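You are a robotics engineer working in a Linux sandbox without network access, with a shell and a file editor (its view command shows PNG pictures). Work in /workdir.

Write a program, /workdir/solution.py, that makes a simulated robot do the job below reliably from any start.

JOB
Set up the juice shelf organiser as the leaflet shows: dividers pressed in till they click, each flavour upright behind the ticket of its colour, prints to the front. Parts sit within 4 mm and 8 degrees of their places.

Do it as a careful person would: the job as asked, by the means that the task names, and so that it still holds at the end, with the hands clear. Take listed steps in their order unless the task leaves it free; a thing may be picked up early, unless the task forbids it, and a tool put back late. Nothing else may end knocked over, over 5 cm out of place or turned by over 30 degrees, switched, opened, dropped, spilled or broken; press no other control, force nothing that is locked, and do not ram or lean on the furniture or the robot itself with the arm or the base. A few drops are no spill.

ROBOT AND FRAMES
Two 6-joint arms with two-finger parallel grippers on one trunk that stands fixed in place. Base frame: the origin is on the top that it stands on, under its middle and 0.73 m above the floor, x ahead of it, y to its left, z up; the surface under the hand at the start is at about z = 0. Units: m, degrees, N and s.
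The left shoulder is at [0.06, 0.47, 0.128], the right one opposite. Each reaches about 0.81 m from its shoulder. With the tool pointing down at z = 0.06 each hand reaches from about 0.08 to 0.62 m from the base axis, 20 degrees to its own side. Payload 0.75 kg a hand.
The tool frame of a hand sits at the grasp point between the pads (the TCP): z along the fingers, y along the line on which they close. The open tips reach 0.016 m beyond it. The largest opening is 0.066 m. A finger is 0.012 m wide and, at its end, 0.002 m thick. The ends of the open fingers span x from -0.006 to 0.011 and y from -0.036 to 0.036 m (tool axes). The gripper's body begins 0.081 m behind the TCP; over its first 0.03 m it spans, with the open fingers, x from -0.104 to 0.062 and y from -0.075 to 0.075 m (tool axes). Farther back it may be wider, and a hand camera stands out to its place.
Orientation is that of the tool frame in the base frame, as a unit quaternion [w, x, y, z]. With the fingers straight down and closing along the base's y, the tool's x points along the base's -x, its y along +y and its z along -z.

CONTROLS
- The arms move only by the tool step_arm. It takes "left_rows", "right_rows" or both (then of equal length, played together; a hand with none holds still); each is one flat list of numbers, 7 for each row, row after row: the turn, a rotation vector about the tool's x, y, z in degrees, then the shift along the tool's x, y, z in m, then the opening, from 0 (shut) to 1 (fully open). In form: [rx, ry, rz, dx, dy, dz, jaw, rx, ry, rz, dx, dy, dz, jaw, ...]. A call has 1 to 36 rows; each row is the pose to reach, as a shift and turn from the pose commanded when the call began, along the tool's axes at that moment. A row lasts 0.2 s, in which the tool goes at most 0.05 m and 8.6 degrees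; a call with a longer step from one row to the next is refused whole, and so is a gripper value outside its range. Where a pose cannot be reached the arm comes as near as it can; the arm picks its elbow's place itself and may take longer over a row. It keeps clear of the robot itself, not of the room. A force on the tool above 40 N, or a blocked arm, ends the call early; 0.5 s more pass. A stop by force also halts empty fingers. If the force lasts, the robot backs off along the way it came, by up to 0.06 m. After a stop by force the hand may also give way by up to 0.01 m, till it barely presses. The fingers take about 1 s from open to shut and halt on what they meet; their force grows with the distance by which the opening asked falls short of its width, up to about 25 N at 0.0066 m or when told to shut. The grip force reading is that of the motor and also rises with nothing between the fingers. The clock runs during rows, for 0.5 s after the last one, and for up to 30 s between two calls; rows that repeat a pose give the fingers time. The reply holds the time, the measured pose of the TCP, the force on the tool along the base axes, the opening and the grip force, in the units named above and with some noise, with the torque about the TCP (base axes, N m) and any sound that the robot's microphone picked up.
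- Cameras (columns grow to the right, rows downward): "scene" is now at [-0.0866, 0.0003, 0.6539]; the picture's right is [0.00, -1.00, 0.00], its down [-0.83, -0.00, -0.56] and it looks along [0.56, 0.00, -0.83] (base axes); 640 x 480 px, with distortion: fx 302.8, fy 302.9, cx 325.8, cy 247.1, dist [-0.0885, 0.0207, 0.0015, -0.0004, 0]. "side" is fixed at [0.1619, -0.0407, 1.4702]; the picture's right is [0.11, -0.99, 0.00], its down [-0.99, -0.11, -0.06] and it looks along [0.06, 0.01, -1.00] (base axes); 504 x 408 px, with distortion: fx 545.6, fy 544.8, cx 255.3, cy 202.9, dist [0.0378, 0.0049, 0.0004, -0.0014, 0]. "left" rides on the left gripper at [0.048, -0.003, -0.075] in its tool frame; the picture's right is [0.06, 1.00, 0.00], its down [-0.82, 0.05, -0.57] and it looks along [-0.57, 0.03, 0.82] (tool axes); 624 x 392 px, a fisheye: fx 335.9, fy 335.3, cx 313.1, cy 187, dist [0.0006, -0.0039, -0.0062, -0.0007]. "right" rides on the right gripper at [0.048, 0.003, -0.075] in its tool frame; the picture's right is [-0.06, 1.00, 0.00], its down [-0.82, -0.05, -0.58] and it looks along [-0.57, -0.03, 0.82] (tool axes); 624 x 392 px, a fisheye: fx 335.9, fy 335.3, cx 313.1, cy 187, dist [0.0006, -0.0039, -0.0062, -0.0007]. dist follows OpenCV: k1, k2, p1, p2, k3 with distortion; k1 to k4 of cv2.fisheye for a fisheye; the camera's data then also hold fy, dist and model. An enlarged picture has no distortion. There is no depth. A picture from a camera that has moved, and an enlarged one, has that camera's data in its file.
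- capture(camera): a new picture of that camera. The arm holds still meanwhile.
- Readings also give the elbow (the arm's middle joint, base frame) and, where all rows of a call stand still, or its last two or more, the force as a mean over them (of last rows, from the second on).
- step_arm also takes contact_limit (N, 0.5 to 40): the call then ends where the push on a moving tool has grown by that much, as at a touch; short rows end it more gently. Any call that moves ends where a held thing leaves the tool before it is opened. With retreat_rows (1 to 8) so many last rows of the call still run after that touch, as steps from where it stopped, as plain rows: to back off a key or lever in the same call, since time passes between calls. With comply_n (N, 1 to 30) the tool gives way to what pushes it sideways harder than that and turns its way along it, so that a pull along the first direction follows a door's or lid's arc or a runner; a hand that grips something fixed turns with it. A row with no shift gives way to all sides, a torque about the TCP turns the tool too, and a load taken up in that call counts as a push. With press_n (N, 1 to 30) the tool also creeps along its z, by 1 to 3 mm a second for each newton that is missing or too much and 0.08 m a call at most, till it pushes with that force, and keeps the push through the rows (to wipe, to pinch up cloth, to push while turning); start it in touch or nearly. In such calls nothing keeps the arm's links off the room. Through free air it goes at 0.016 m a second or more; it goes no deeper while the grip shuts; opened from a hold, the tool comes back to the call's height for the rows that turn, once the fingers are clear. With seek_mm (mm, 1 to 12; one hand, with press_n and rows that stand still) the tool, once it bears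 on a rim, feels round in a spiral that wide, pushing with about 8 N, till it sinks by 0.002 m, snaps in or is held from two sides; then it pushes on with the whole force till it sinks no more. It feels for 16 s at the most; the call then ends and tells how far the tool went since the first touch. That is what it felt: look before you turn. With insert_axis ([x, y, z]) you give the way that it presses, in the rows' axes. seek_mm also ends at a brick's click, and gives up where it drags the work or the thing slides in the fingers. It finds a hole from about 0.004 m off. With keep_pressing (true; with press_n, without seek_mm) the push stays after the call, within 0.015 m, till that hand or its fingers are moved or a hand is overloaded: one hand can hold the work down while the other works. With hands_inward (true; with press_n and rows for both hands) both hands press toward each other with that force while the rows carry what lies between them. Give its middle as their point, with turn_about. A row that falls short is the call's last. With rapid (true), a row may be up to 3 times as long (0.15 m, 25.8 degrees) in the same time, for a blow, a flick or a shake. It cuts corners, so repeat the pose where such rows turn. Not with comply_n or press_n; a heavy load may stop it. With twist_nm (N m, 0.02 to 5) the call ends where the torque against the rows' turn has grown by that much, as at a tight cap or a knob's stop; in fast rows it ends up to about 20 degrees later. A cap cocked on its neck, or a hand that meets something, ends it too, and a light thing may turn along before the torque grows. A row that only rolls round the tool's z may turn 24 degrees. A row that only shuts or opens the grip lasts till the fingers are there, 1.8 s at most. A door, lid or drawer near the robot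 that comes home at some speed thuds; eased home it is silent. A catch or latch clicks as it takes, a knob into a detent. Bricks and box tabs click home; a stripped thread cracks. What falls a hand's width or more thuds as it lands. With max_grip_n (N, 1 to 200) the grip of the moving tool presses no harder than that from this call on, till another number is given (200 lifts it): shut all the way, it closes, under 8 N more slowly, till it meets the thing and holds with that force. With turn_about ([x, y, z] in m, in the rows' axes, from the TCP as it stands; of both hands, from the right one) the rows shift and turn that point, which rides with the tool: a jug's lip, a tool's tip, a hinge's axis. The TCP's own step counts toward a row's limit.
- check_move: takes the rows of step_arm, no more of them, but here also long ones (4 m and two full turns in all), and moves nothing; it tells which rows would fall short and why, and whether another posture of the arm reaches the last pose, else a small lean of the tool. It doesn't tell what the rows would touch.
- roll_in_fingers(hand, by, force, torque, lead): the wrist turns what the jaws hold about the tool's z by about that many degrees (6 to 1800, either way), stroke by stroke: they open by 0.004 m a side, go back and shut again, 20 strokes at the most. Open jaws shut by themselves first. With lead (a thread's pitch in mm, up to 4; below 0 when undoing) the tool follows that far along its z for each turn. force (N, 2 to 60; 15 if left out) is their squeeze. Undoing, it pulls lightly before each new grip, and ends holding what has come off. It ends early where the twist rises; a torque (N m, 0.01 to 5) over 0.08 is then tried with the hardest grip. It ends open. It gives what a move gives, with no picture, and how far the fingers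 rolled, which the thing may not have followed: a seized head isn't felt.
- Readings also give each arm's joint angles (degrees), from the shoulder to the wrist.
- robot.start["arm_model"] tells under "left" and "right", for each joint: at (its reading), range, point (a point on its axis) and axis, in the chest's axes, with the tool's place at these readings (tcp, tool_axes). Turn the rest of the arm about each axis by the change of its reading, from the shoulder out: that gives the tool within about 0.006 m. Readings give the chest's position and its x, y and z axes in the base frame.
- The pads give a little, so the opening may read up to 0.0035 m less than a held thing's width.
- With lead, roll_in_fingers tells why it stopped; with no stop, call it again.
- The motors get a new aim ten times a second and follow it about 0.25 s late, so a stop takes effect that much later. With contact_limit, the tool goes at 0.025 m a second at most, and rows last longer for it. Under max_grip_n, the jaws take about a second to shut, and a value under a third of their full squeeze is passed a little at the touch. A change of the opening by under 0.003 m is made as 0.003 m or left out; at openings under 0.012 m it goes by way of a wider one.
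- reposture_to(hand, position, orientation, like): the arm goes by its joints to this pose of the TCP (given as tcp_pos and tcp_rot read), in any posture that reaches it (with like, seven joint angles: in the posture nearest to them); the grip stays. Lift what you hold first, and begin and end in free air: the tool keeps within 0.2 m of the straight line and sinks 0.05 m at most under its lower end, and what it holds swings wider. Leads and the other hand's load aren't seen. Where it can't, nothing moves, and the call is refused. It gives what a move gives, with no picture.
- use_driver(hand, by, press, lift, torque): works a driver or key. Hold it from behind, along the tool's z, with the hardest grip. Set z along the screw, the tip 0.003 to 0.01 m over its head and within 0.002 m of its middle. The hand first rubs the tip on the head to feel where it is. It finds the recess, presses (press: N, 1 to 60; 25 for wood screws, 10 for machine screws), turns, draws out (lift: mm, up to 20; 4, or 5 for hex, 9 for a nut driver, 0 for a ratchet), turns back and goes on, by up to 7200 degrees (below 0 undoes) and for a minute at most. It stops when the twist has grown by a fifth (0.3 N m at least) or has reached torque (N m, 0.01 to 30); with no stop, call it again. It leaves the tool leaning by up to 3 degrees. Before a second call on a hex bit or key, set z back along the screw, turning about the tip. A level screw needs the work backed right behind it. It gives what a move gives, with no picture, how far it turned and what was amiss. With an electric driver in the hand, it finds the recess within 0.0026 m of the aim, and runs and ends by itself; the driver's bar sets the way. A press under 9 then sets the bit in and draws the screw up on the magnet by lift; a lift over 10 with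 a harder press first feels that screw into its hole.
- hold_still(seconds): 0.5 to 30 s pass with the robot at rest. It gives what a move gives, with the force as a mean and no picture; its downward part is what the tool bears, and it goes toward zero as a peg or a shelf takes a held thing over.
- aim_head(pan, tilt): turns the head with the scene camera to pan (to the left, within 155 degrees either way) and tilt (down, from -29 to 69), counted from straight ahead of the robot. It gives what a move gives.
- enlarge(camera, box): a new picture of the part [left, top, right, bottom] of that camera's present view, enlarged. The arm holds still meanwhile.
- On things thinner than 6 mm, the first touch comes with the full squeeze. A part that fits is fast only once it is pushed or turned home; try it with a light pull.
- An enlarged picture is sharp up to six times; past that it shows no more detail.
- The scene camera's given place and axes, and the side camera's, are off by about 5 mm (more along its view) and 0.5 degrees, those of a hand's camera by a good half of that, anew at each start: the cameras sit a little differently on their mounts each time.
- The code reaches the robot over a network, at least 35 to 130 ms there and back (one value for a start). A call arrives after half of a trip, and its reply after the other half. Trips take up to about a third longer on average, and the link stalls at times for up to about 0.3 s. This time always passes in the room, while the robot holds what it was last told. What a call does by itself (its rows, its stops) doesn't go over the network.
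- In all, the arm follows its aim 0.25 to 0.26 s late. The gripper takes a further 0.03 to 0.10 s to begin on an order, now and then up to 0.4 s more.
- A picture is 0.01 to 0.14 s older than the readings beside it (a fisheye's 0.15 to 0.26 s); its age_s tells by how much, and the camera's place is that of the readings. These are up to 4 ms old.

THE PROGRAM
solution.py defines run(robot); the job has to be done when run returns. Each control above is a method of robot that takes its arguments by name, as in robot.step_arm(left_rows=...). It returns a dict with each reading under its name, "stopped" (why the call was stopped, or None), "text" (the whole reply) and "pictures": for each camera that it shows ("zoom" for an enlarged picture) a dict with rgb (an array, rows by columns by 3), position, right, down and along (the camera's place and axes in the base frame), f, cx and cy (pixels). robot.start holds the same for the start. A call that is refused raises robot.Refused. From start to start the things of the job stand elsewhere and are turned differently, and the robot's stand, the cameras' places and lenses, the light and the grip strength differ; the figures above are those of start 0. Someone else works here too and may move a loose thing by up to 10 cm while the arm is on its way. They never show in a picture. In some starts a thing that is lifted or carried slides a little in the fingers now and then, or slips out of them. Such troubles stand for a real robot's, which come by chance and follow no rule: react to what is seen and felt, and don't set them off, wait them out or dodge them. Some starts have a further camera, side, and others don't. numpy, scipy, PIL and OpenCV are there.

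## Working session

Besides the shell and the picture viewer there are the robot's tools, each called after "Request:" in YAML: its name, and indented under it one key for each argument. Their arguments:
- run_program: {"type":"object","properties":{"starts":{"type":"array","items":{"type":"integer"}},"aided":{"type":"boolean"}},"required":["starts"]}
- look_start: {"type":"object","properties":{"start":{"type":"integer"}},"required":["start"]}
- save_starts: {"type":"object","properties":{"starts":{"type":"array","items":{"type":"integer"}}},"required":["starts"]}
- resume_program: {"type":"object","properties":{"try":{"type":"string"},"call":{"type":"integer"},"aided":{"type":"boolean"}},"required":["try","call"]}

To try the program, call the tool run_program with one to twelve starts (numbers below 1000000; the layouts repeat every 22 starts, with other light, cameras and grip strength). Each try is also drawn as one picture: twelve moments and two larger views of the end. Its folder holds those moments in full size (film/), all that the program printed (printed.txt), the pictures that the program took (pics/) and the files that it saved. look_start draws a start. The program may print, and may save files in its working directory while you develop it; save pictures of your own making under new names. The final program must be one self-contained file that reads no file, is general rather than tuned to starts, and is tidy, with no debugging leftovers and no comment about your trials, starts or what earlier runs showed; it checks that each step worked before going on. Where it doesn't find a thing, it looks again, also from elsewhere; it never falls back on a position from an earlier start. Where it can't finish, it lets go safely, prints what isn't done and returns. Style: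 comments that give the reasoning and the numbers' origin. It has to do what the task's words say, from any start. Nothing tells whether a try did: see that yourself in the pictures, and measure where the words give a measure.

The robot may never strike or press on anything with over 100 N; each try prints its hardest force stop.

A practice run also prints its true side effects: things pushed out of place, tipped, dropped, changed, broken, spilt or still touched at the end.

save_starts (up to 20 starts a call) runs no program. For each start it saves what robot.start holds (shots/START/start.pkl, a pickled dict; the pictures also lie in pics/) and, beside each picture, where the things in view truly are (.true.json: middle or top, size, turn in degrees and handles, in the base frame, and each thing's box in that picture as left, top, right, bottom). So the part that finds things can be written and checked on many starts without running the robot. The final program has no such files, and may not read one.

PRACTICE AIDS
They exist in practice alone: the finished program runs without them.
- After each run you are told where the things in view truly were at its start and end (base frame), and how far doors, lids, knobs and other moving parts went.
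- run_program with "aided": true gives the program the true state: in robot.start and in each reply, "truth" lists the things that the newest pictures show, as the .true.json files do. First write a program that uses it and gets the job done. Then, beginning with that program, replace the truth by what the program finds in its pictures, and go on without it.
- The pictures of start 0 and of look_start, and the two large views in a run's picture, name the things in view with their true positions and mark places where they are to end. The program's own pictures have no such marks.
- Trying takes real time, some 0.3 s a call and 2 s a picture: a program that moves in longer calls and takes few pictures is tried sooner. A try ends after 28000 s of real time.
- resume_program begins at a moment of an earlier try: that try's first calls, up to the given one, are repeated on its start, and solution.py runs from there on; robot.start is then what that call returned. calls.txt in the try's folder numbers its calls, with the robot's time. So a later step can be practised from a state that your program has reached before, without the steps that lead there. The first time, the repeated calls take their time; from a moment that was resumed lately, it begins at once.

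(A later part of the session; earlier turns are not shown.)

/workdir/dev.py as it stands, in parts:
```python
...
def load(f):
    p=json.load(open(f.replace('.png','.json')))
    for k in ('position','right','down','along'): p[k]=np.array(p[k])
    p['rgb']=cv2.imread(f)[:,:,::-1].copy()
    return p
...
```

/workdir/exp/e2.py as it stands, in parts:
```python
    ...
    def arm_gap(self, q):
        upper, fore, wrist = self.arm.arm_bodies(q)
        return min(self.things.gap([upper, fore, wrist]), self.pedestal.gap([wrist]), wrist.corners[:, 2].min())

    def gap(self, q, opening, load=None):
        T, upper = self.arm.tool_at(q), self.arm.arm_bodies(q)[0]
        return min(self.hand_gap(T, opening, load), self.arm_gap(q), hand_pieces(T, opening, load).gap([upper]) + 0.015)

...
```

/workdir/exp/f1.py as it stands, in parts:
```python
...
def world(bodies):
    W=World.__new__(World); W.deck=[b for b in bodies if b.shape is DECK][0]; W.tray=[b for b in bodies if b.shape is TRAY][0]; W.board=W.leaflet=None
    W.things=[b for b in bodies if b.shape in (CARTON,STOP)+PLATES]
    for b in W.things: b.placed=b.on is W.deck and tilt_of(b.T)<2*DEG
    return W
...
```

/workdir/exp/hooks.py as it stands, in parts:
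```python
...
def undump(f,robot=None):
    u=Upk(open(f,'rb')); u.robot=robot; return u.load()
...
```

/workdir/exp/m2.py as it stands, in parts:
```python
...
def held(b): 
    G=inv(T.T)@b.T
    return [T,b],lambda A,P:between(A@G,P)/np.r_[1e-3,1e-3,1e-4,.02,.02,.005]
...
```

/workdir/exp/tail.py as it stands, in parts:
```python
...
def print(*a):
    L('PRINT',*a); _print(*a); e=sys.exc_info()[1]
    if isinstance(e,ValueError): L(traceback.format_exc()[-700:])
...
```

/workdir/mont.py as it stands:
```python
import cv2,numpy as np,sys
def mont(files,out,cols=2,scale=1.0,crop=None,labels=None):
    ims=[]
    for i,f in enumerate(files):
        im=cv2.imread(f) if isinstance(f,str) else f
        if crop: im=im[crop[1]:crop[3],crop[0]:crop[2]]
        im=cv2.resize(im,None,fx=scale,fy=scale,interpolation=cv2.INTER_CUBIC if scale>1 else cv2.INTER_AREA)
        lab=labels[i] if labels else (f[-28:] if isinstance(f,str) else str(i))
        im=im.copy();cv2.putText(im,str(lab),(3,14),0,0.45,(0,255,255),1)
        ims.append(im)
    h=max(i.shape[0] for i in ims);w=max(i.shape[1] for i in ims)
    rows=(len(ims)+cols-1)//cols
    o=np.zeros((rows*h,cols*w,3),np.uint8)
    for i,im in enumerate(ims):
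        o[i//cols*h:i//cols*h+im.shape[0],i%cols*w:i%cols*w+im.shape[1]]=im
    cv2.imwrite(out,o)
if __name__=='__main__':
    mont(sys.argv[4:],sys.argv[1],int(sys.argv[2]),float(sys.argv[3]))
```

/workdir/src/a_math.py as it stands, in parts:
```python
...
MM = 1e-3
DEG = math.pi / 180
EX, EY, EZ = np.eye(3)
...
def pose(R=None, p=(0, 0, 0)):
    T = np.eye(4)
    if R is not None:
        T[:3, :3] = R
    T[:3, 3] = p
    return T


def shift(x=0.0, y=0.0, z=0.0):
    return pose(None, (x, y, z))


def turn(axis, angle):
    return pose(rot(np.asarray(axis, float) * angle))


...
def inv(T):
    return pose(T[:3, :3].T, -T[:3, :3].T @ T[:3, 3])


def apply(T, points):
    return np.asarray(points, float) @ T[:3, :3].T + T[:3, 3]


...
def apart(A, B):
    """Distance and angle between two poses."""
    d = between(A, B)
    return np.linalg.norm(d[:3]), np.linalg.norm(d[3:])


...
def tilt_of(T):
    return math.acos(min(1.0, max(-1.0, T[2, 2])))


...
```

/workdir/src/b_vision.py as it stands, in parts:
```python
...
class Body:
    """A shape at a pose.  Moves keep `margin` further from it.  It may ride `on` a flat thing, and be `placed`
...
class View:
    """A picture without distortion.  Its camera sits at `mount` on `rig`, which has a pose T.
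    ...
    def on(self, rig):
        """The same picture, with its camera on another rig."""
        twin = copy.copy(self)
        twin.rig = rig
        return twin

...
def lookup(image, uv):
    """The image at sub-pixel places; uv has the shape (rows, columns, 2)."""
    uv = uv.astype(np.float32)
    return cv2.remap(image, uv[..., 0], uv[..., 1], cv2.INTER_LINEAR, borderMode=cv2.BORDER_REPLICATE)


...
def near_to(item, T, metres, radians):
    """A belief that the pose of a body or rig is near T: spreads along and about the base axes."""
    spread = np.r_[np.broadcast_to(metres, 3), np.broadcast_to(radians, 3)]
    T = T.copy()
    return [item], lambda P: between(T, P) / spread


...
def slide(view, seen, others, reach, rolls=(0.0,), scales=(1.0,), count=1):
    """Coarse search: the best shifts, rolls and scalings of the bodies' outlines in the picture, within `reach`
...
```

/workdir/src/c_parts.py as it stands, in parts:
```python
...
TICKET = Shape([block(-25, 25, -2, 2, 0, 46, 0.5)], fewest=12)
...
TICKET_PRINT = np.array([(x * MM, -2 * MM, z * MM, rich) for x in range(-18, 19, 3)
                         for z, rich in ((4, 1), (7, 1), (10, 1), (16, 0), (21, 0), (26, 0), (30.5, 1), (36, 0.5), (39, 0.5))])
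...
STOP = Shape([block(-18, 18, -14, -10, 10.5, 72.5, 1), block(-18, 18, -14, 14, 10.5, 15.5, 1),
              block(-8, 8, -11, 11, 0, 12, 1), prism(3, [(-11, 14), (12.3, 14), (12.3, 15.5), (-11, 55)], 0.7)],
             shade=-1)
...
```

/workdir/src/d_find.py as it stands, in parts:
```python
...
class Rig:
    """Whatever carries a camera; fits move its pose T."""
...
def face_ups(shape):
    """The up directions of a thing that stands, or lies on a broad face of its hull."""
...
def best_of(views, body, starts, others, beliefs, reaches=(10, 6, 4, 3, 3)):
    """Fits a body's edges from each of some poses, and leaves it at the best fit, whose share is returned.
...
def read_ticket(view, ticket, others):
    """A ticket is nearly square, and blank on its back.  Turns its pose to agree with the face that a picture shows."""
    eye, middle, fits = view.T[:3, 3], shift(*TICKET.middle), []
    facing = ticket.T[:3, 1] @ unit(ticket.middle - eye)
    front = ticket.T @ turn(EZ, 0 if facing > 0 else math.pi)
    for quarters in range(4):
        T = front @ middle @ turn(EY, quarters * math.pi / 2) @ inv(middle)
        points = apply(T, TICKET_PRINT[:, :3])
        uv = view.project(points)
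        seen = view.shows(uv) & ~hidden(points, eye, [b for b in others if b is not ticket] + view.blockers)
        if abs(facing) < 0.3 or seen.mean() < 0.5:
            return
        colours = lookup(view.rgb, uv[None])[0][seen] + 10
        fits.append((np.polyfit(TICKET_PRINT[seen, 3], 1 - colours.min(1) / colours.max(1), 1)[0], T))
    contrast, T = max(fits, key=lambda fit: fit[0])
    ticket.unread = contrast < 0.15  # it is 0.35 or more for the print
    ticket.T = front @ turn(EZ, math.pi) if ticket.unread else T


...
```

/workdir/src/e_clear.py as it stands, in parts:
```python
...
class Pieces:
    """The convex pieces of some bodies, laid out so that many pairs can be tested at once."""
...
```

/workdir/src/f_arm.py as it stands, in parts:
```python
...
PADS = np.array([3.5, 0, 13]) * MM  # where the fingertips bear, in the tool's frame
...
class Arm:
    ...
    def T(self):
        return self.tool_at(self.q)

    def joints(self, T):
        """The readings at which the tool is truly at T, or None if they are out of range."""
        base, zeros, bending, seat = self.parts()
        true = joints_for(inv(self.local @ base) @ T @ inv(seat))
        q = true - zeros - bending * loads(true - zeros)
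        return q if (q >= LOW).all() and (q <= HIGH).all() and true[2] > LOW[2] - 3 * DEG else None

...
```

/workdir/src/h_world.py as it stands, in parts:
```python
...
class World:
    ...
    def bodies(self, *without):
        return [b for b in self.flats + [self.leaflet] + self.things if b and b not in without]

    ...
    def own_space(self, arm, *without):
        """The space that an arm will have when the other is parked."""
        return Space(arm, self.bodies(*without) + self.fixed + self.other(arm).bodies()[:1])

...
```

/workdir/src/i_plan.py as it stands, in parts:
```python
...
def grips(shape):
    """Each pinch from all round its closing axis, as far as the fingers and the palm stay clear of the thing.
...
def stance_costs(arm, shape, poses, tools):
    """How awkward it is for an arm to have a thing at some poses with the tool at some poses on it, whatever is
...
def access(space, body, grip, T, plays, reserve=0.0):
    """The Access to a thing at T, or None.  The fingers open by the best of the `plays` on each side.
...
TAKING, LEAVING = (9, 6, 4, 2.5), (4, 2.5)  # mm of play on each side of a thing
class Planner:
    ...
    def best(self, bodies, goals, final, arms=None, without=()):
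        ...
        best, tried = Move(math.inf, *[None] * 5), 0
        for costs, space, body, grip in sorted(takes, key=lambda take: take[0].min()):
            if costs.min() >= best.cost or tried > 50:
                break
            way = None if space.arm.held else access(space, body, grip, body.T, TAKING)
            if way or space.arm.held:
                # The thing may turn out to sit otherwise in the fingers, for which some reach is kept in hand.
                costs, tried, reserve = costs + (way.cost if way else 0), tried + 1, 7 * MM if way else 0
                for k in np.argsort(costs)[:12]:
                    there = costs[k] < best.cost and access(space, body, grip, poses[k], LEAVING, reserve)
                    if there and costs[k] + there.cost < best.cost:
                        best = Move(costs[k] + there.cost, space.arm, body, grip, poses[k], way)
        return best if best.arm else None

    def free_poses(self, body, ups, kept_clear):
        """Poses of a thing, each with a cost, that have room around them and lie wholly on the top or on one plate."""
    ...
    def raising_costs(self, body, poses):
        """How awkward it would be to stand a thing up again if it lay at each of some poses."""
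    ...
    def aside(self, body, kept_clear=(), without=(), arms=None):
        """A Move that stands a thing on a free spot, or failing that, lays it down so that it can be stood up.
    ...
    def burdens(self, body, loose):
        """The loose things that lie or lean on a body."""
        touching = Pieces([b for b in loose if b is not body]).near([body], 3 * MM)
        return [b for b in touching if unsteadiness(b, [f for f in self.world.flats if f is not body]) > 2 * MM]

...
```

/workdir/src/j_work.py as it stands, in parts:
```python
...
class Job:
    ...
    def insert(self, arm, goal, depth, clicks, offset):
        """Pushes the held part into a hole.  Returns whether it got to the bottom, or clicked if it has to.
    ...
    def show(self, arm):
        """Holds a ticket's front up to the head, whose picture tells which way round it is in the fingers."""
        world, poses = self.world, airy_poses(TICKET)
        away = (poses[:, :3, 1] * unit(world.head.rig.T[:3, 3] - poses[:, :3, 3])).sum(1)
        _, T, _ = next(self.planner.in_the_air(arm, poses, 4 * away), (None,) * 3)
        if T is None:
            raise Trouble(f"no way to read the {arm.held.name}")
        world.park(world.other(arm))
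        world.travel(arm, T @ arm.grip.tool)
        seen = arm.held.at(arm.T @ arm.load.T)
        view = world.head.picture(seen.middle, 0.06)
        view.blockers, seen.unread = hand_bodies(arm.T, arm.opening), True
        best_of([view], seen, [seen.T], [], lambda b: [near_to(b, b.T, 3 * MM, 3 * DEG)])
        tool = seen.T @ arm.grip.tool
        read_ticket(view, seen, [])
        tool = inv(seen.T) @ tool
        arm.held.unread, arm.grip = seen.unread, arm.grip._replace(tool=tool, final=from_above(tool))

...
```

```bash
cd /workdir; ls runs/033_start25/pics | tail -30 | tr '\n' ' '; ls runs/033_start25/pics | wc -l; python3 - <<'E'
import re
n=0
for l in open('/workdir/runs/033_start25/calls.txt'):
    p=l.split()
    if p[-1] in('enlarge','capture') or 'enlarge' in l or 'capture' in l:
        n+=1
        if 380<=int(p[0])<=386: print(n,l.strip())
E
sed -n 1,40p exp/tail.py | cut -c1-220
```

```text
905_zoom.json 905_zoom.png 908_zoom.json 908_zoom.png 909_zoom.json 909_zoom.png 911_zoom.json 911_zoom.png 912_zoom.json 912_zoom.png 913_zoom.json 913_zoom.png 914_zoom.json 914_zoom.png 915_zoom.json 915_zoom.png 916_zoom.json 916_zoom.png 917_zoom.json 917_zoom.png 918_zoom.json 918_zoom.png 919_zoom.json 919_zoom.png 920_zoom.json 920_zoom.png 921_zoom.json 921_zoom.png 922_zoom.json 922_zoom.png 490
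120 383 852.3 s enlarge
121 384 852.4 s enlarge
# ---- dev only: logging
class Proxy:
    def __init__(s,r,n=0): s.r=r; s.n=n; s.start=r.start; s.Refused=r.Refused; s.t=0; s.truth=[]
    def __getattr__(s,k):
        f=getattr(s.r,k)
        def call(**a):
            s.n+=1
            try: out=f(**a)
            except s.Refused as e: L('REFUSED',k,str(e)[:300]); raise
            s.t=out.get('time',s.t); s.truth=out.get('truth') or s.truth
            if out.get('stopped'): L('STOPPED',k,out['stopped'][:200])
            for l in out['text'].splitlines():
                if l.startswith('heard'): L(l[:80])
            return out
        return call
def L(*a):
    with open('log.txt','a') as h: h.write('%d %.0f '%(R.n,R.t)+' '.join('%.2f'%x if isinstance(x,float) else str(x) for x in a)+'\n')
def V(d): return '['+' '.join('%.1f'%x for x in d)+']'
def D6(A,B): return V(between(np.eye(4),inv(A)@B)/np.array([MM]*3+[DEG]*3))
def shot(tag,views,bodies,others):
    for k,v in enumerate(views): cv2.imwrite(f'dbg/{R.n:04d}_{tag}{k}.jpg',overlay(v,bodies,others))
def hook(cls,name):
    def deco(g):
        f=getattr(cls,name); setattr(cls,name,lambda *a,**k:g(f,*a,**k))
    return deco
def true_in_deck(body):
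    d=[t for t in R.truth if t['name']=='lane deck']; c=[t for t in R.truth if np.linalg.norm(np.array(t.get('centre',[9,9,9]))-body.middle)<.02]
    if not d or not c: return ''
    D=flat_pose(*d[0]['centre'][:2],0,d[0]['yaw']*DEG)
    return 'TRUE '+V(apply(inv(D),c[0]['centre'])/MM)+' yaw %.0f tilt %s'%(wrap((c[0]['yaw']-d[0]['yaw'])*DEG)/DEG,c[0].get('tilt'))
@hook(World,'look')
def _(f,W,arm,flat=None,point=None):
    T=flat and flat.T; pic=Arm.picture
    def keep(*a): W.last=pic(*a); return W.last
    Arm.picture=keep
    try: v=f(W,arm,flat,point)
    except Trouble:
        dump((W.last,W.bodies(),flat),f'dbg/{R.n:04d}_lookfail.pkl'); shot('lookfail',[W.last],[flat],W.bodies()); raise
    finally: Arm.picture=pic
    if flat: L(' look',flat.name,D6(T,flat.T),'local',D6(arm.modelled(arm.q),arm.T),'sup %.2f %d'%(v.share,support([v],flat,W.bodies(),1.6)[1]))
```

```bash
cd /workdir; ls runs/033_start25/pics | grep zoom.png | tr '\n' ' ' | cut -c1-1500 | tail -c 700; cat > exp/s1.py <<'E'
from dev import *
J=undump('/workdir/runs/033_start25/snap/381.pkl',None)
print([a.held and a.held.name for a in J.world.arms])
J2=undump('/workdir/runs/033_start25/snap/383.pkl',None)
arm=[a for a in J2.world.arms if a.held][0]; g0=[a for a in J.world.arms if a.held][0].grip
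import glob
for f in sorted(glob.glob('/workdir/runs/033_start25/pics/*zoom.json')):
    p=json.load(open(f))
    n=int(os.path.basename(f)[:3])
    if 395<n<430: print(n,p['f'],np.round(p['position'],3))
E
./py exp/s1.py
```

```text
.png 180_zoom.png 182_zoom.png 192_zoom.png 193_zoom.png 203_zoom.png 204_zoom.png 207_zoom.png 220_zoom.png 221_zoom.png 222_zoom.png 223_zoom.png 224_zoom.png 225_zoom.png 226_zoom.png 227_zoom.png 228_zoom.png 229_zoom.png 230_zoom.png 231_zoom.png 233_zoom.png 243_zoom.png 244_zoom.png 257_zoom.png 258_zoom.png 261_zoom.png 272_zoom.png 283_zoom.png 293_zoom.png 307_zoom.png 317_zoom.png 318_zoom.png 328_zoom.png 329_zoom.png 332_zoom.png 342_zoom.png 353_zoom.png 362_zoom.png 363_zoom.png 372_zoom.png 373_zoom.png 375_zoom.png 388_zoom.png 389_zoom.png 390_zoom.png 391_zoom.png 392_zoom.png 393_zoom.png 394_zoom.png 395_zoom.png 396_zoom.png 397_zoom.png 398_zoom.png 399_zoom.png 401_z
[None, 'guava ticket']
396 1241.5 [-0.09 -0.    0.65]
397 1257.7 [-0.09 -0.    0.65]
398 1236.9 [-0.09 -0.    0.65]
399 1253.0 [-0.09 -0.    0.65]
401 397.6 [0.25 0.15 0.29]
403 397.8 [0.27 0.13 0.15]
413 398.1 [0.28 0.12 0.13]
```

```bash
cd /workdir; for r in 30 22 23; do ls runs/033_start$r/snap | sed 's/.pkl//' | sort -n | tr '\n' ' '; echo; done; ./ev 033_start30 | cut -c1-150 | sed -n 1,30p; ./ev 033_start23 | cut -c1-150| sed -n 1,22p
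```

```text
46 71 84 99 109 125 138 164 190 202 215 240 264 288 302 314 316 329 331 344 346 364 370 398 439 452 
47 73 85 100 112 127 143 165 187 212 226 239 263 310 321 334 346 358 370 382 394 406 418 
46 69 81 96 107 122 141 167 191 217 229 242 261 280 301 322 340 358 376 399 417 436 454 473 491 511 529 548 572 591 614 638 657 684 705 723 743 
83  heard: thud
84  DROPPED divider 0.55 [452.2 239.4]
84  : dev drop
97  search [('divider', '[464.1 235.7]', '73', '0.68')] 0
125  handover divider True ('[0.0 0.1]', np.True_, '2.8')
201  heard: thud
202  DROPPED back stop 0.83 [452.2 156.0]
202  : dev drop
215  search [('back stop', '[507.9 206.3]', '91', '0.73')] 0
288  : no way to take the back stop
302  search [('back stop', '[222.3 -30.9]', '0', '0.62')] 0
302  : no way to take the back stop
314  search [('back stop', '[215.1 -29.8]', '1', '0.62')] 0
329  search [('back stop', '[279.3 -43.8]', '3', '0.60')] 0
344  search [('back stop', '[280.1 -43.9]', '0', '0.64')] 0
359  search [('back stop', '[185.1 -59.3]', '161', '0.27')] 0
364  search [('back stop', '[145.7 420.6]', '70', '0.43')] 0
370  : the back stop isn't where it was
383  search [('back stop', '[247.5 -72.9]', '90', '0.25')] 0
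388  search [('back stop', '[145.3 420.4]', '70', '0.41')] 0
393  search [('back stop', '[689.8 -132.6]', '65', '0.33')] 0
398  search [('back stop', '[227.0 -28.6]', '1', '0.62')] 0
411  search [('back stop', '[690.2 -192.1]', '113', '0.25')] 0
416  search [('back stop', '[88.1 426.1]', '113', '0.30')] 0
421  search [('back stop', '[679.4 -138.6]', '66', '0.27')] 0
426  search [('back stop', '[295.3 -40.0]', '101', '0.41')] 0
431  search [] 1
434  search [('back stop', '[6.8 525.3]', '24', '0.38')] 0
439  search [('back stop', '[510.4 208.4]', '89', '0.67')] 0
452  search [('back stop', '[282.0 -44.0]', '1', '0.67')] 0
80  heard: thud
81  DROPPED divider 0.86 [142.5 50.2]
81  : dev drop
94  search [('divider', '[107.5 49.9]', '113', '0.88')] 0
122  handover divider True ('[0.0 0.6]', np.True_, '3.0')
228  heard: thud
229  DROPPED back stop 0.76 [180.0 80.5]
229  : dev drop
242  search [('back stop', '[174.3 42.9]', '98', '0.56')] 0
744  Not done: back stop, back stop, back stop, guava ticket, litchi ticket, orange ticket, back guava, back litchi cart
```

```bash
cd /workdir; cat > exp/s2.py <<'E'
from dev import *
for run,n in (('033_start30',264),('033_start22',321),('033_start23',242)):
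    J=undump(f'/workdir/runs/{run}/snap/{n}.pkl',None); W=J.world; P=J.planner
    b=[b for b in W.things if b.shape is STOP and tilt_of(b.T)>20*DEG][0]
    print(run,b.middle/MM,'up in body',b.T[2,:3],'zaxis',b.T[:3,2],'on',b.on and b.on.name, 'burdens',P.burdens(b,J.loose))
    for arm in W.arms:
        sp=W.own_space(arm,b); G=grips(STOP)
        c=stance_costs(arm,STOP,b.T,np.array([g.tool for g in G]))
        ok=[g for g,k in zip(G,c) if k<math.inf and access(sp,b,g,b.T,TAKING)]
        print(arm.hand,'stance ok',(c<math.inf).sum(),'access ok',len(ok))
        import collections
        d=collections.defaultdict(list)
        for g in ok: d[(tuple(np.round(apply(g.tool,PADS)/MM)),round(g.width/MM))].append((round(math.degrees(math.acos(np.clip(-g.tool[2,2],-1,1)))),round(math.degrees(math.acos(-(b.T@g.tool)[2,2])))))
        for k,v in d.items(): print('   ',[int(x) for x in k[0]],k[1],sorted(set(v)))
E
./py exp/s2.py
```

```text
033_start30 [507.87 206.34  18.62] up in body [-1.   -0.01 -0.01] zaxis [ 0.16  0.99 -0.01] on None burdens []
left stance ok 86 access ok 0
right stance ok 0 access ok 0Traceback (most recent call last):
  File "/workdir/exp/s2.py", line 4, in <module>
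    b=[b for b in W.things if b.shape is STOP and tilt_of(b.T)>20*DEG][0]
      ~~~~~~~~~~~~~~~~~~~~~~~~~~~~~~~~~~~~~~~~~~~~~~~~~~~~~~~~~~~~~~~~^^^
IndexError: list index out of range
```

```bash
cd /workdir; cat > exp/s2.py <<'E'
from dev import *
for run,n in (('033_start30',264),('033_start22',310),('033_start23',242)):
    J=undump(f'/workdir/runs/{run}/snap/{n}.pkl',None); W=J.world; P=J.planner
    bs=[b for b in W.things if b.shape is STOP and tilt_of(b.T)>20*DEG]
    if not bs: print(run,[(b.middle/MM,tilt_of(b.T)/DEG) for b in W.things if b.shape is STOP]); continue
    b=bs[0]
    print(run,b.middle/MM,'up in body',b.T[2,:3],'zaxis',b.T[:3,2],'on',b.on and b.on.name, 'burdens',P.burdens(b,J.loose))
    print('near',[(o.name,round(Pieces([o]).gap([b])/MM)) for o in W.bodies(b)+W.fixed if Pieces([o]).gap([b])<.06])
    for arm in W.arms:
        sp=W.own_space(arm,b); G=grips(STOP)
        c=stance_costs(arm,STOP,b.T,np.array([g.tool for g in G]))
        ok=[g for g,k in zip(G,c) if k<math.inf and access(sp,b,g,b.T,TAKING)]
        print(arm.hand,'stance ok',(c<math.inf).sum(),'access ok',len(ok))
        import collections
        d=collections.defaultdict(list)
        for g in ok: d[(tuple(np.round(apply(g.tool,PADS)/MM)),round(g.width/MM))].append((round(math.degrees(math.acos(np.clip(-g.tool[2,2],-1,1)))),round(math.degrees(math.acos(-(b.T@g.tool)[2,2])))))
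        for k,v in d.items(): print('   ',[int(x) for x in k[0]],k[1],sorted(set(v)))
E
./py exp/s2.py; ./lg 033_start22 263 325 | grep -v " f \| look " | cut -c1-150 | head -40
```

```text
033_start30 [507.87 206.34  18.62] up in body [-1.   -0.01 -0.01] zaxis [ 0.16  0.99 -0.01] on None burdens []
near [('deck', 30), ('tray', 2), ('board', 30), ('leaflet', -2), ('guava ticket', 30), ('orange ticket', 30), ('litchi ticket', 30), ('guava carton', 30), ('litchi carton', 30), ('litchi carton', 30), ('guava carton', 30), ('orange carton', 30), ('orange carton', 30), ('back stop', 30), ('divider', 30), ('divider', 30), ('divider', 30), ('divider', 30), ('back stop', 30), ('', 30), ('', 30), ('', 30)]
left stance ok 86 access ok 0
right stance ok 0 access ok 0
033_start22 [453.15 152.72  14.21] up in body [-0.02  1.   -0.  ] zaxis [ 0.57 -0.82 -0.  ] on None burdens []
near [('deck', 30), ('tray', 27), ('board', 30), ('leaflet', 30), ('guava ticket', 30), ('orange ticket', 30), ('litchi ticket', 30), ('orange carton', 30), ('litchi carton', 30), ('litchi carton', 30), ('orange carton', 30), ('guava carton', 30), ('guava carton', 30), ('divider', 30), ('divider', 30), ('divider', 30), ('divider', 30), ('back stop', 30), ('back stop', 30), ('', 30), ('', 30), ('', 30)]
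left stance ok 125 access ok 25
    [0, -3, 25] 6 [(70, 20), (80, 10), (90, 1)]
    [0, -10, 60] 36 [(90, 1)]
    [0, -10, 42] 36 [(90, 1)]
    [0, 0, 5] 16 [(140, 50)]
    [0, 4, 13] 36 [(70, 20), (80, 10), (90, 1), (100, 10), (110, 20), (120, 30), (130, 40), (140, 50)]
right stance ok 0 access ok 0
033_start23 [477.33 162.83  14.21] up in body [-0.01  1.    0.01] zaxis [ 0.13 -0.99  0.01] on None burdens []
near [('deck', 30), ('tray', 26), ('board', 30), ('leaflet', 30), ('guava ticket', 30), ('orange ticket', 30), ('litchi ticket', 30), ('orange carton', 30), ('orange carton', 30), ('guava carton', 30), ('litchi carton', 30), ('guava carton', 30), ('litchi carton', 30), ('back stop', 30), ('divider', 30), ('divider', 30), ('divider', 30), ('divider', 30), ('back stop', 30), ('', 30), ('', 30), ('', 30)]
left stance ok 134 access ok 25
    [0, -3, 25] 6 [(70, 19), (80, 9), (90, 1)]
    [0, -10, 60] 36 [(90, 1)]
    [0, -10, 42] 36 [(90, 1)]
    [0, 0, 5] 16 [(140, 51)]
    [0, 4, 13] 36 [(70, 19), (80, 9), (90, 1), (100, 11), (110, 21), (120, 31), (130, 41), (140, 51)]
right stance ok 0 access ok 0
263 577  sight 0.52 2
263 577  check back stop True 0 mm 0 deg [-66.0 36.0 41.7] TRUE [-65.9 35.1 42.0] yaw 0 tilt 0
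267 594  look_at back stop [1.1 0.9 -2.4 -0.6 -0.3 0.3] share 0.56
267 594 grip right back stop [302.7 93.4 25.6] at [0.0 -12.0 60.0] w 36 lean 24 open 44
275 612  gripped 34.8 [1.3 -0.2 0.2 0.2 0.1 0.2]
280 626  in_hand back stop [-0.4 0.5 0.6 1.2 0 0.5] share 0.49 views 2 open 34.8 [2.3 37.3 65.8] TRUE [2.9 37.2 67.0] yaw 0 tilt 2
285 639  lower back stop False [226.2 -33.3 5.5] lean 42 [-0.4 0.3 9.9 -0.4 0.2 0.2] [-0.3 36.6 51.6] TRUE [1.8 38.0 52.0] yaw 0 tilt 1
289 644  in_hand back stop [0.3 -1.0 0.9 -0.5 -0.4 -0.1] share 0.56 views 2 open 34.8 [0 37.5 69.0] TRUE [0.8 37.8 69.0] yaw -1 tilt 1
294 657  lower back stop False [226.4 -33.4 5.5] lean 41 [-0.4 -0.7 9.7 -0.2 0.1 0] [-0.3 35.5 51.4] TRUE [2.0 37.1 51.0] yaw -1 tilt 2
298 661  in_hand back stop [0.2 -1.3 -0.1 -1.1 -0.2 0] share 0.56 views 2 open 34.8 [0.7 37.5 66.9] TRUE [1.8 38.0 67.0] yaw 0 tilt 2
306 680  lower back stop True [226.4 -33.4 5.5] lean 40 [-0.5 -2.3 1.6 -0.2 0.2 0.4] [-0.3 33.8 43.4] TRUE [1.2 35.9 43.0] yaw 0 tilt 2
310 684  sight 0.58 2
310 684  check back stop True 0 mm 0 deg [0.0 36.0 41.8] TRUE [1.4 34.9 42.0] yaw 0 tilt 0
313 697  look_at back stop [0.2 -1.5 -1.5 -0.6 0 1.6] share 0.60
313 697 grip left back stop [452.4 154.0 13.0] at [0.0 -3.0 25.0] w 6 lean 20 open 24
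318 709  gripped 4.8 [-0.2 0 -0.5 -0.1 -0.1 -0.1]
321 718  in_hand back stop [0 0.8 0 0.7 0 0.1] share 0.65 views 1 open 4.8 [-157.3 -164.1 67.2] TRUE [-157.2 -160.9 65.0] yaw -78 tilt 1
321 718 PRINT Looking again: no way to take the back stop
```

```bash
cd /workdir; cat > exp/s3.py <<'E'
from dev import *
J=undump(f'/workdir/runs/033_start22/snap/321.pkl',None); W=J.world; P=J.planner
arm=[a for a in W.arms if a.held][0]; b=arm.held; g=arm.grip
print(arm.hand,g.width,g.final,'tool lean on body',math.degrees(math.acos(-g.tool[2,2])),apply(g.tool,PADS)/MM, 'body now',(arm.T@arm.load.T)[:3,3]/MM,tilt_of(arm.T@arm.load.T)/DEG)
print('used',[(u.middle/MM,tilt_of(u.T)/DEG) for u in P.used_spots[b]])
for name,ups in (('up',[EZ]),('faces',face_ups(STOP))):
    goals=P.free_poses(b,ups,[W.deck]); poses=np.array([T for _,T in goals])
    c=stance_costs(arm,STOP,poses,g.tool); sp=W.own_space(arm,b)
    ok=[k for k in np.flatnonzero(c<math.inf) if access(sp,b,g,poses[k],LEAVING)]
    print(name,len(goals),(c<math.inf).sum(),len(ok))
    if name=='faces':
        rc=list(P.raising_costs(b,poses[ok])); print(sum(r<math.inf for r in rc))
    else:
        for k in np.flatnonzero(c<math.inf)[:6]:
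            q=arm.joints(poses[k]@g.tool); print(poses[k][:3,3]/MM,q is not None and (sp.gap(q,g.width)/MM,sp.arm_gap(q)/MM))
print(P.aside(b,[W.deck]))
E
./py exp/s3.py
```

```text
left 0.006 False tool lean on body 70.66146782504522 [-0.   -3.13 25.4 ] body now [420.42 130.42  30.94] 0.8833490178228992
used [(array([420.  , 130.  ,  35.96]), 0.0)]
up 120 60 0
[330.   140.    -0.29] (np.float64(-14.540052462548632), np.float64(14.010578383221345))
[330.   140.    -0.29] (np.float64(-12.881331571515522), np.float64(29.37649676236765))
[330.   140.    -0.29] (np.float64(-4.222963911312796), np.float64(20.93015225247239))
[330.   140.    -0.29] (np.float64(-19.572234163060305), np.float64(-16.189624117767565))
[330.   140.    -0.29] (np.float64(-31.604710066525744), np.float64(-31.604710066525744))
[330.   140.    -0.29] (np.float64(-0.6425894665665353), np.float64(17.22902226456622))
faces 496 128 66
15
None
```

```bash
cd /workdir; ./lg 033_start22 321 425 | grep -v " f \| look " | cut -c1-170 | head -30; ./lg 033_start23 242 345 | grep -v " f \| look " | cut -c1-170 | head -30; grep -h "grip .* back stop" runs/02[5-9]*/log.txt runs/03*/log.txt | sed 's/.* at //' | awk '{print $1,$2,$3,$5}' | sort | uniq -c
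```

```text
321 718  in_hand back stop [0 0.8 0 0.7 0 0.1] share 0.65 views 1 open 4.8 [-157.3 -164.1 67.2] TRUE [-157.2 -160.9 65.0] yaw -78 tilt 1
321 718 PRINT Looking again: no way to take the back stop
334 727 survey missing []
334 727 PRINT Looking again: no way to take the back stop
346 727 survey missing []
346 727 PRINT Looking again: no way to take the back stop
358 727 survey missing []
358 727 PRINT Looking again: no way to take the back stop
370 727 survey missing []
370 727 PRINT Looking again: no way to take the back stop
382 727 survey missing []
382 727 PRINT Looking again: no way to take the back stop
394 727 survey missing []
394 727 PRINT Looking again: no way to take the back stop
406 727 survey missing []
406 727 PRINT Looking again: no way to take the back stop
418 727 survey missing []
418 727 PRINT Looking again: no way to take the back stop
420 777  in_hand back stop [-0.1 1.2 -3.1 1.8 -0.2 -0.3] share 0.67 views 1 open 4.8 [-117.5 -202.7 51.0] TRUE [-117.8 -201.2 50.0] yaw -79 
422 782  in_hand back stop [0 0 0 0 0.1 0] share 0.64 views 1 open 4.8 [-68.3 -153.2 47.3] TRUE [-68.1 -152.8 47.0] yaw -168 tilt 70
242 521  search [('back stop', '[174.3 42.9 27.0]', '98', '0.56')] 0
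242 521 survey missing []
244 542  look_at back stop [0.0 -0.7 -1.6 0.7 0.4 1.1] share 0.60
244 542 grip left back stop [477.4 164.4 13.1] at [0.0 -3.0 25.0] w 6 lean 10 open 24
250 556  gripped 4.9 [-0.9 0.7 0.2 -0.1 -0.2 0.1]
253 564  in_hand back stop [-0.1 -0.1 1.1 0.2 0.2 0] share 0.67 views 1 open 4.9 [168.1 140.6 34.8] TRUE [168.4 139.7 36.0] yaw 131 tilt 90
259 577  lower back stop True [398.6 121.9 13.7] lean 10 [0.2 -0.4 0.3 0 0.2 0.1] [167.4 140.2 13.3] TRUE [167.6 138.5 14.0] yaw 131 tilt 90
263 596  look_at back stop [-0.8 -0.7 -1.6 0 0.2 0.1] share 0.60
263 596 grip left back stop [429.0 139.0 13.0] at [0.0 -3.0 25.0] w 6 lean 40 open 24
269 610  gripped 4.9 [-0.2 -0.3 0.2 -0.1 -0.1 -0.1]
273 621  in_hand back stop [-0.1 -0.3 0.2 0 0.4 -0.1] share 0.55 views 1 open 4.9 [-120.2 160.2 64.0] TRUE [-121.3 157.7 64.0] yaw 131 tilt 
278 632  lower back stop True [150.0 210.0 -0.3] lean 50 [-0.4 0 -0.3 0.1 0.1 0.1] [-120.4 157.3 35.6] TRUE [-120.2 157.0 36.0] yaw 131 tilt
283 658  look_at back stop [0.9 -2.0 -0.5 -0.2 0 1.3] share 0.58
283 658 grip left back stop [349.0 501.3 35.5] at [0.0 -12.0 62.0] w 4 lean 0 open 22
289 671  gripped 3.0 [-0.7 -0.4 -0.5 -0.1 0.1 0]
293 682  in_hand back stop [0.5 0.4 0.8 0.4 -0.4 0.2] share 0.59 views 1 open 3.0 [168.3 139.9 67.1] TRUE [167.6 138.5 69.0] yaw 11 tilt 1
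299 695  lower back stop True [430.0 140.0 -0.3] lean 1 [0.1 -0.3 -0.8 0 0 -0.1] [167.5 139.4 35.1] TRUE [166.7 138.3 36.0] yaw 11 tilt 0
303 713  look_at back stop [0.0 -1.5 0.4 0.1 -0.3 0.2] share 0.57
303 713 grip left back stop [151.6 210.4 36.3] at [0.0 -12.0 62.0] w 4 lean 0 open 22
309 726  gripped 3.0 [0.5 0.1 -0.3 0.1 -0.2 -0.1]
312 734  in_hand back stop [-0.4 -0.3 0 -0.3 -0.2 0.3] share 0.68 views 1 open 3.0 [-125.0 238.8 64.3] TRUE [-125.6 237.4 64.0] yaw 11 tilt 
320 751  lower back stop True [160.0 290.0 -0.3] lean 0 [-0.2 -1.0 0.7 -0.1 -0.1 -0.1] [-125.5 237.1 36.7] TRUE [-125.4 236.4 36.0] yaw 11 t
324 770  look_at back stop [-0.3 -0.5 -1.1 -0.1 -0.3 0.7] share 0.58
324 770 grip left back stop [429.5 139.2 34.8] at [0.0 -12.0 62.0] w 4 lean 0 open 22
330 784  gripped 3.0 [-0.1 -0.4 -0.5 0.1 0.1 0.1]
333 789  in_hand back stop [-1.3 -0.3 0.2 -0.4 0.5 0.3] share 0.65 views 1 open 3.0 [84.5 144.7 60.1] TRUE [84.1 143.7 61.0] yaw 11 tilt 1
338 800  lower back stop True [350.0 160.0 -0.3] lean 1 [-0.6 0.5 -0.6 0 0.1 -0.1] [84.4 145.2 35.3] TRUE [84.9 144.9 36.0] yaw 11 tilt 0
342 818  look_at back stop [1.4 1.1 0.3 0.2 -0.2 0.2] share 0.64
342 818 grip left back stop [161.0 290.1 36.2] at [0.0 -12.0 62.0] w 4 lean 0 open 22
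      1 267 583 PRINT again:
      1 295 648 PRINT again:
      2 [-8.0 -12.0 62.0] 4
      5 [0.0 -10.2 42.0] 36
      1 [0.0 -10.2 60.0] 36
      2 [0.0 -12.0 60.0] 36
     84 [0.0 -12.0 62.0] 4
      1 [0.0 -13.5 42.0] 36
      9 [0.0 -3.0 25.0] 6
      1 [0.0 4.0 13.0] 36
      1 [8.0 -12.0 62.0] 4
```

```bash
cd /workdir; cat > exp/s2.py <<'E'
from dev import *
import collections
for run,n in (('033_start23',301),):
    J=undump(f'/workdir/runs/{run}/snap/{n}.pkl',None); W=J.world; P=J.planner
    b=[b for b in W.things if b.shape is STOP and tilt_of(b.T)>20*DEG][0]
    print(run,b.middle/MM,'up in body',b.T[2,:3],'zaxis',b.T[:3,2],'on',b.on and b.on.name, 'burdens',P.burdens(b,J.loose), 'in deck',apply(inv(W.deck.T),b.middle)/MM)
    print('near',[(o.name,round(Pieces([o]).gap([b])/MM)) for o in W.bodies(b)+W.fixed if Pieces([o]).gap([b])<.02])
    for arm in W.arms:
        sp=W.own_space(arm,b); G=grips(STOP)
        c=stance_costs(arm,STOP,b.T,np.array([g.tool for g in G]))
        ok=[g for g,k in zip(G,c) if k<math.inf and access(sp,b,g,b.T,TAKING)]
        print(arm.hand,'stance ok',(c<math.inf).sum(),'access ok',len(ok))
        d=collections.defaultdict(list)
        for g in ok: d[(tuple(np.round(apply(g.tool,PADS)/MM)),round(g.width/MM))].append((round(math.degrees(math.acos(np.clip(-g.tool[2,2],-1,1)))),round(math.degrees(math.acos(-(b.T@g.tool)[2,2])))))
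        for k,v in d.items(): print('   ',[int(x) for x in k[0]],k[1],sorted(set(v)))
    print(P.aside(b,[W.deck]))
E
./py exp/s2.py; ls runs/033_start23/ runs/033_start23/film
```

```text
033_start23 [174.31  42.86  27.03] up in body [-0.02 -0.99 -0.13] zaxis [-0.42 -0.9  -0.13] on deck burdens [] in deck [-66.3   -2.39  27.03]
near [('deck', 0), ('divider', 4), ('divider', 7)]
left stance ok 139 access ok 0
right stance ok 112 access ok 0
None
runs/033_start23/:
calls.txt
dbg
film
film.png
log.txt
pics
printed.txt
snap
solution.py

runs/033_start23/film:
00_0s.png
01_69s.png
02_116s.png
03_192s.png
04_308s.png
05_426s.png
06_667s.png
07_887s.png
08_1093s.png
09_1357s.png
10_1591s.png
11_1913s.png
```

```bash
cd /workdir; cat > exp/e40.py <<'E'
import sys; sys.path.insert(0,'/workdir/exp'); from ed import *
sub('i_plan',"for k in np.argsort(costs)[:12]:","for k in np.argsort(costs)[:12 if way else None]:")
sub('j_work',"""        best_of([view], seen, [seen.T], [], lambda b: [near_to(b, b.T, 3 * MM, 3 * DEG)])
""","""        starts = [view.T @ inv(camera) @ seen.T for camera in slide(view, [seen], [], 40, np.radians([-3, 0, 3]), count=3)]
        best_of([view], seen, [seen.T] + starts, [], lambda b: [near_to(b, b.T, 3 * MM, 3 * DEG)])
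""")
sub('d_find',"""    for quarters in range(4):
        T = front @ middle @ turn(EY, quarters * math.pi / 2) @ inv(middle)
        points = apply(T, TICKET_PRINT[:, :3])
""","""    # The print looks much the same upside down and 5 mm lower, so each way round is tried at its best height.
    for quarters, lower in itertools.product(range(4), np.arange(-4, 5, 2) * MM):
        T = front @ middle @ turn(EY, quarters * math.pi / 2) @ inv(middle)
        points = apply(T, TICKET_PRINT[:, :3] - lower * EZ)
""")
sub('d_find',"""        if abs(facing) < 0.3 or seen.mean() < 0.5:
            return
        colours = lookup(view.rgb, uv[None])[0][seen] + 10
        fits.append((np.polyfit(TICKET_PRINT[seen, 3], 1 - colours.min(1) / colours.max(1), 1)[0], T))
""","""        if abs(facing) < 0.3 or seen.mean() < 0.45:
            return
        colours = lookup(view.rgb, uv[None])[0][seen] + 10
        fits.append((np.polyfit(TICKET_PRINT[seen, 3], 1 - colours.min(1) / colours.max(1), 1)[0], T))
""")
E
python3 exp/e40.py; cat > exp/s4.py <<'E'
from dev import *
# rough test of the reading on the saved overlay: a pinhole view that reproduces the four corners
im=cv2.imread('/workdir/runs/033_start25/dbg/0383_show0.jpg')[:,:,::-1].copy()
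obj=np.array([(-25,-2,46),(25,-2,46),(25,-2,0),(-25,-2,0)])*MM; uv=np.array([(222,150),(406,146),(400,308),(222,316)],float)
f=1900; K=np.array([[f,0,320],[0,f,240],[0,0,1.]])
ok,r,t=cv2.solvePnP(obj,uv,K,None,flags=cv2.SOLVEPNP_IPPE)
T=pose(cv2.Rodrigues(r)[0],t.ravel())
v=View(im,f,(320,240),Rig(np.eye(4))); v.blockers=[]
for dz in (-5,-4,-2,0,2,4,5):
  out=[]
  for q in range(4):
    m=shift(*TICKET.middle); b=Body(TICKET,T@shift(z=dz*MM)@m@turn(EY,q*math.pi/2)@inv(m)); b.unread=True
    read_ticket(v,b,[]); out.append((b.unread,round(apart(b.T,T)[1]/DEG)))
  print(dz,out)
E
./py exp/s4.py; ./py exp/s3.py | tail -1 | cut -c1-100
```

```text
-5 [(np.False_, 0), (np.False_, 0), (np.False_, 0), (np.False_, 0)]
-4 [(np.False_, 0), (np.False_, 0), (np.False_, 0), (np.False_, 0)]
-2 [(np.False_, 0), (np.False_, 0), (np.False_, 0), (np.False_, 0)]
0 [(np.False_, 0), (np.False_, 0), (np.False_, 0), (np.False_, 0)]
2 [(np.False_, 0), (np.False_, 0), (np.False_, 0), (np.False_, 0)]
4 [(np.False_, 0), (np.False_, 0), (np.False_, 0), (np.False_, 0)]
5 [(np.False_, 0), (np.False_, 0), (np.False_, 0), (np.False_, 0)]
       [ 0.  ,  0.  ,  0.  ,  1.  ]]), access=None)
```

```bash
cd /workdir; cp -r src src_bak_034; ./mk 7000; tail -3 solution.py | cut -c1-100
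```

```text
@hook(Job,'show')
def _(f,J,arm):
    g=arm.grip; f(J,arm); L('show',arm.held.name,'unread',arm.held.unread,D6(g.tool,arm.grip.tool),a
```

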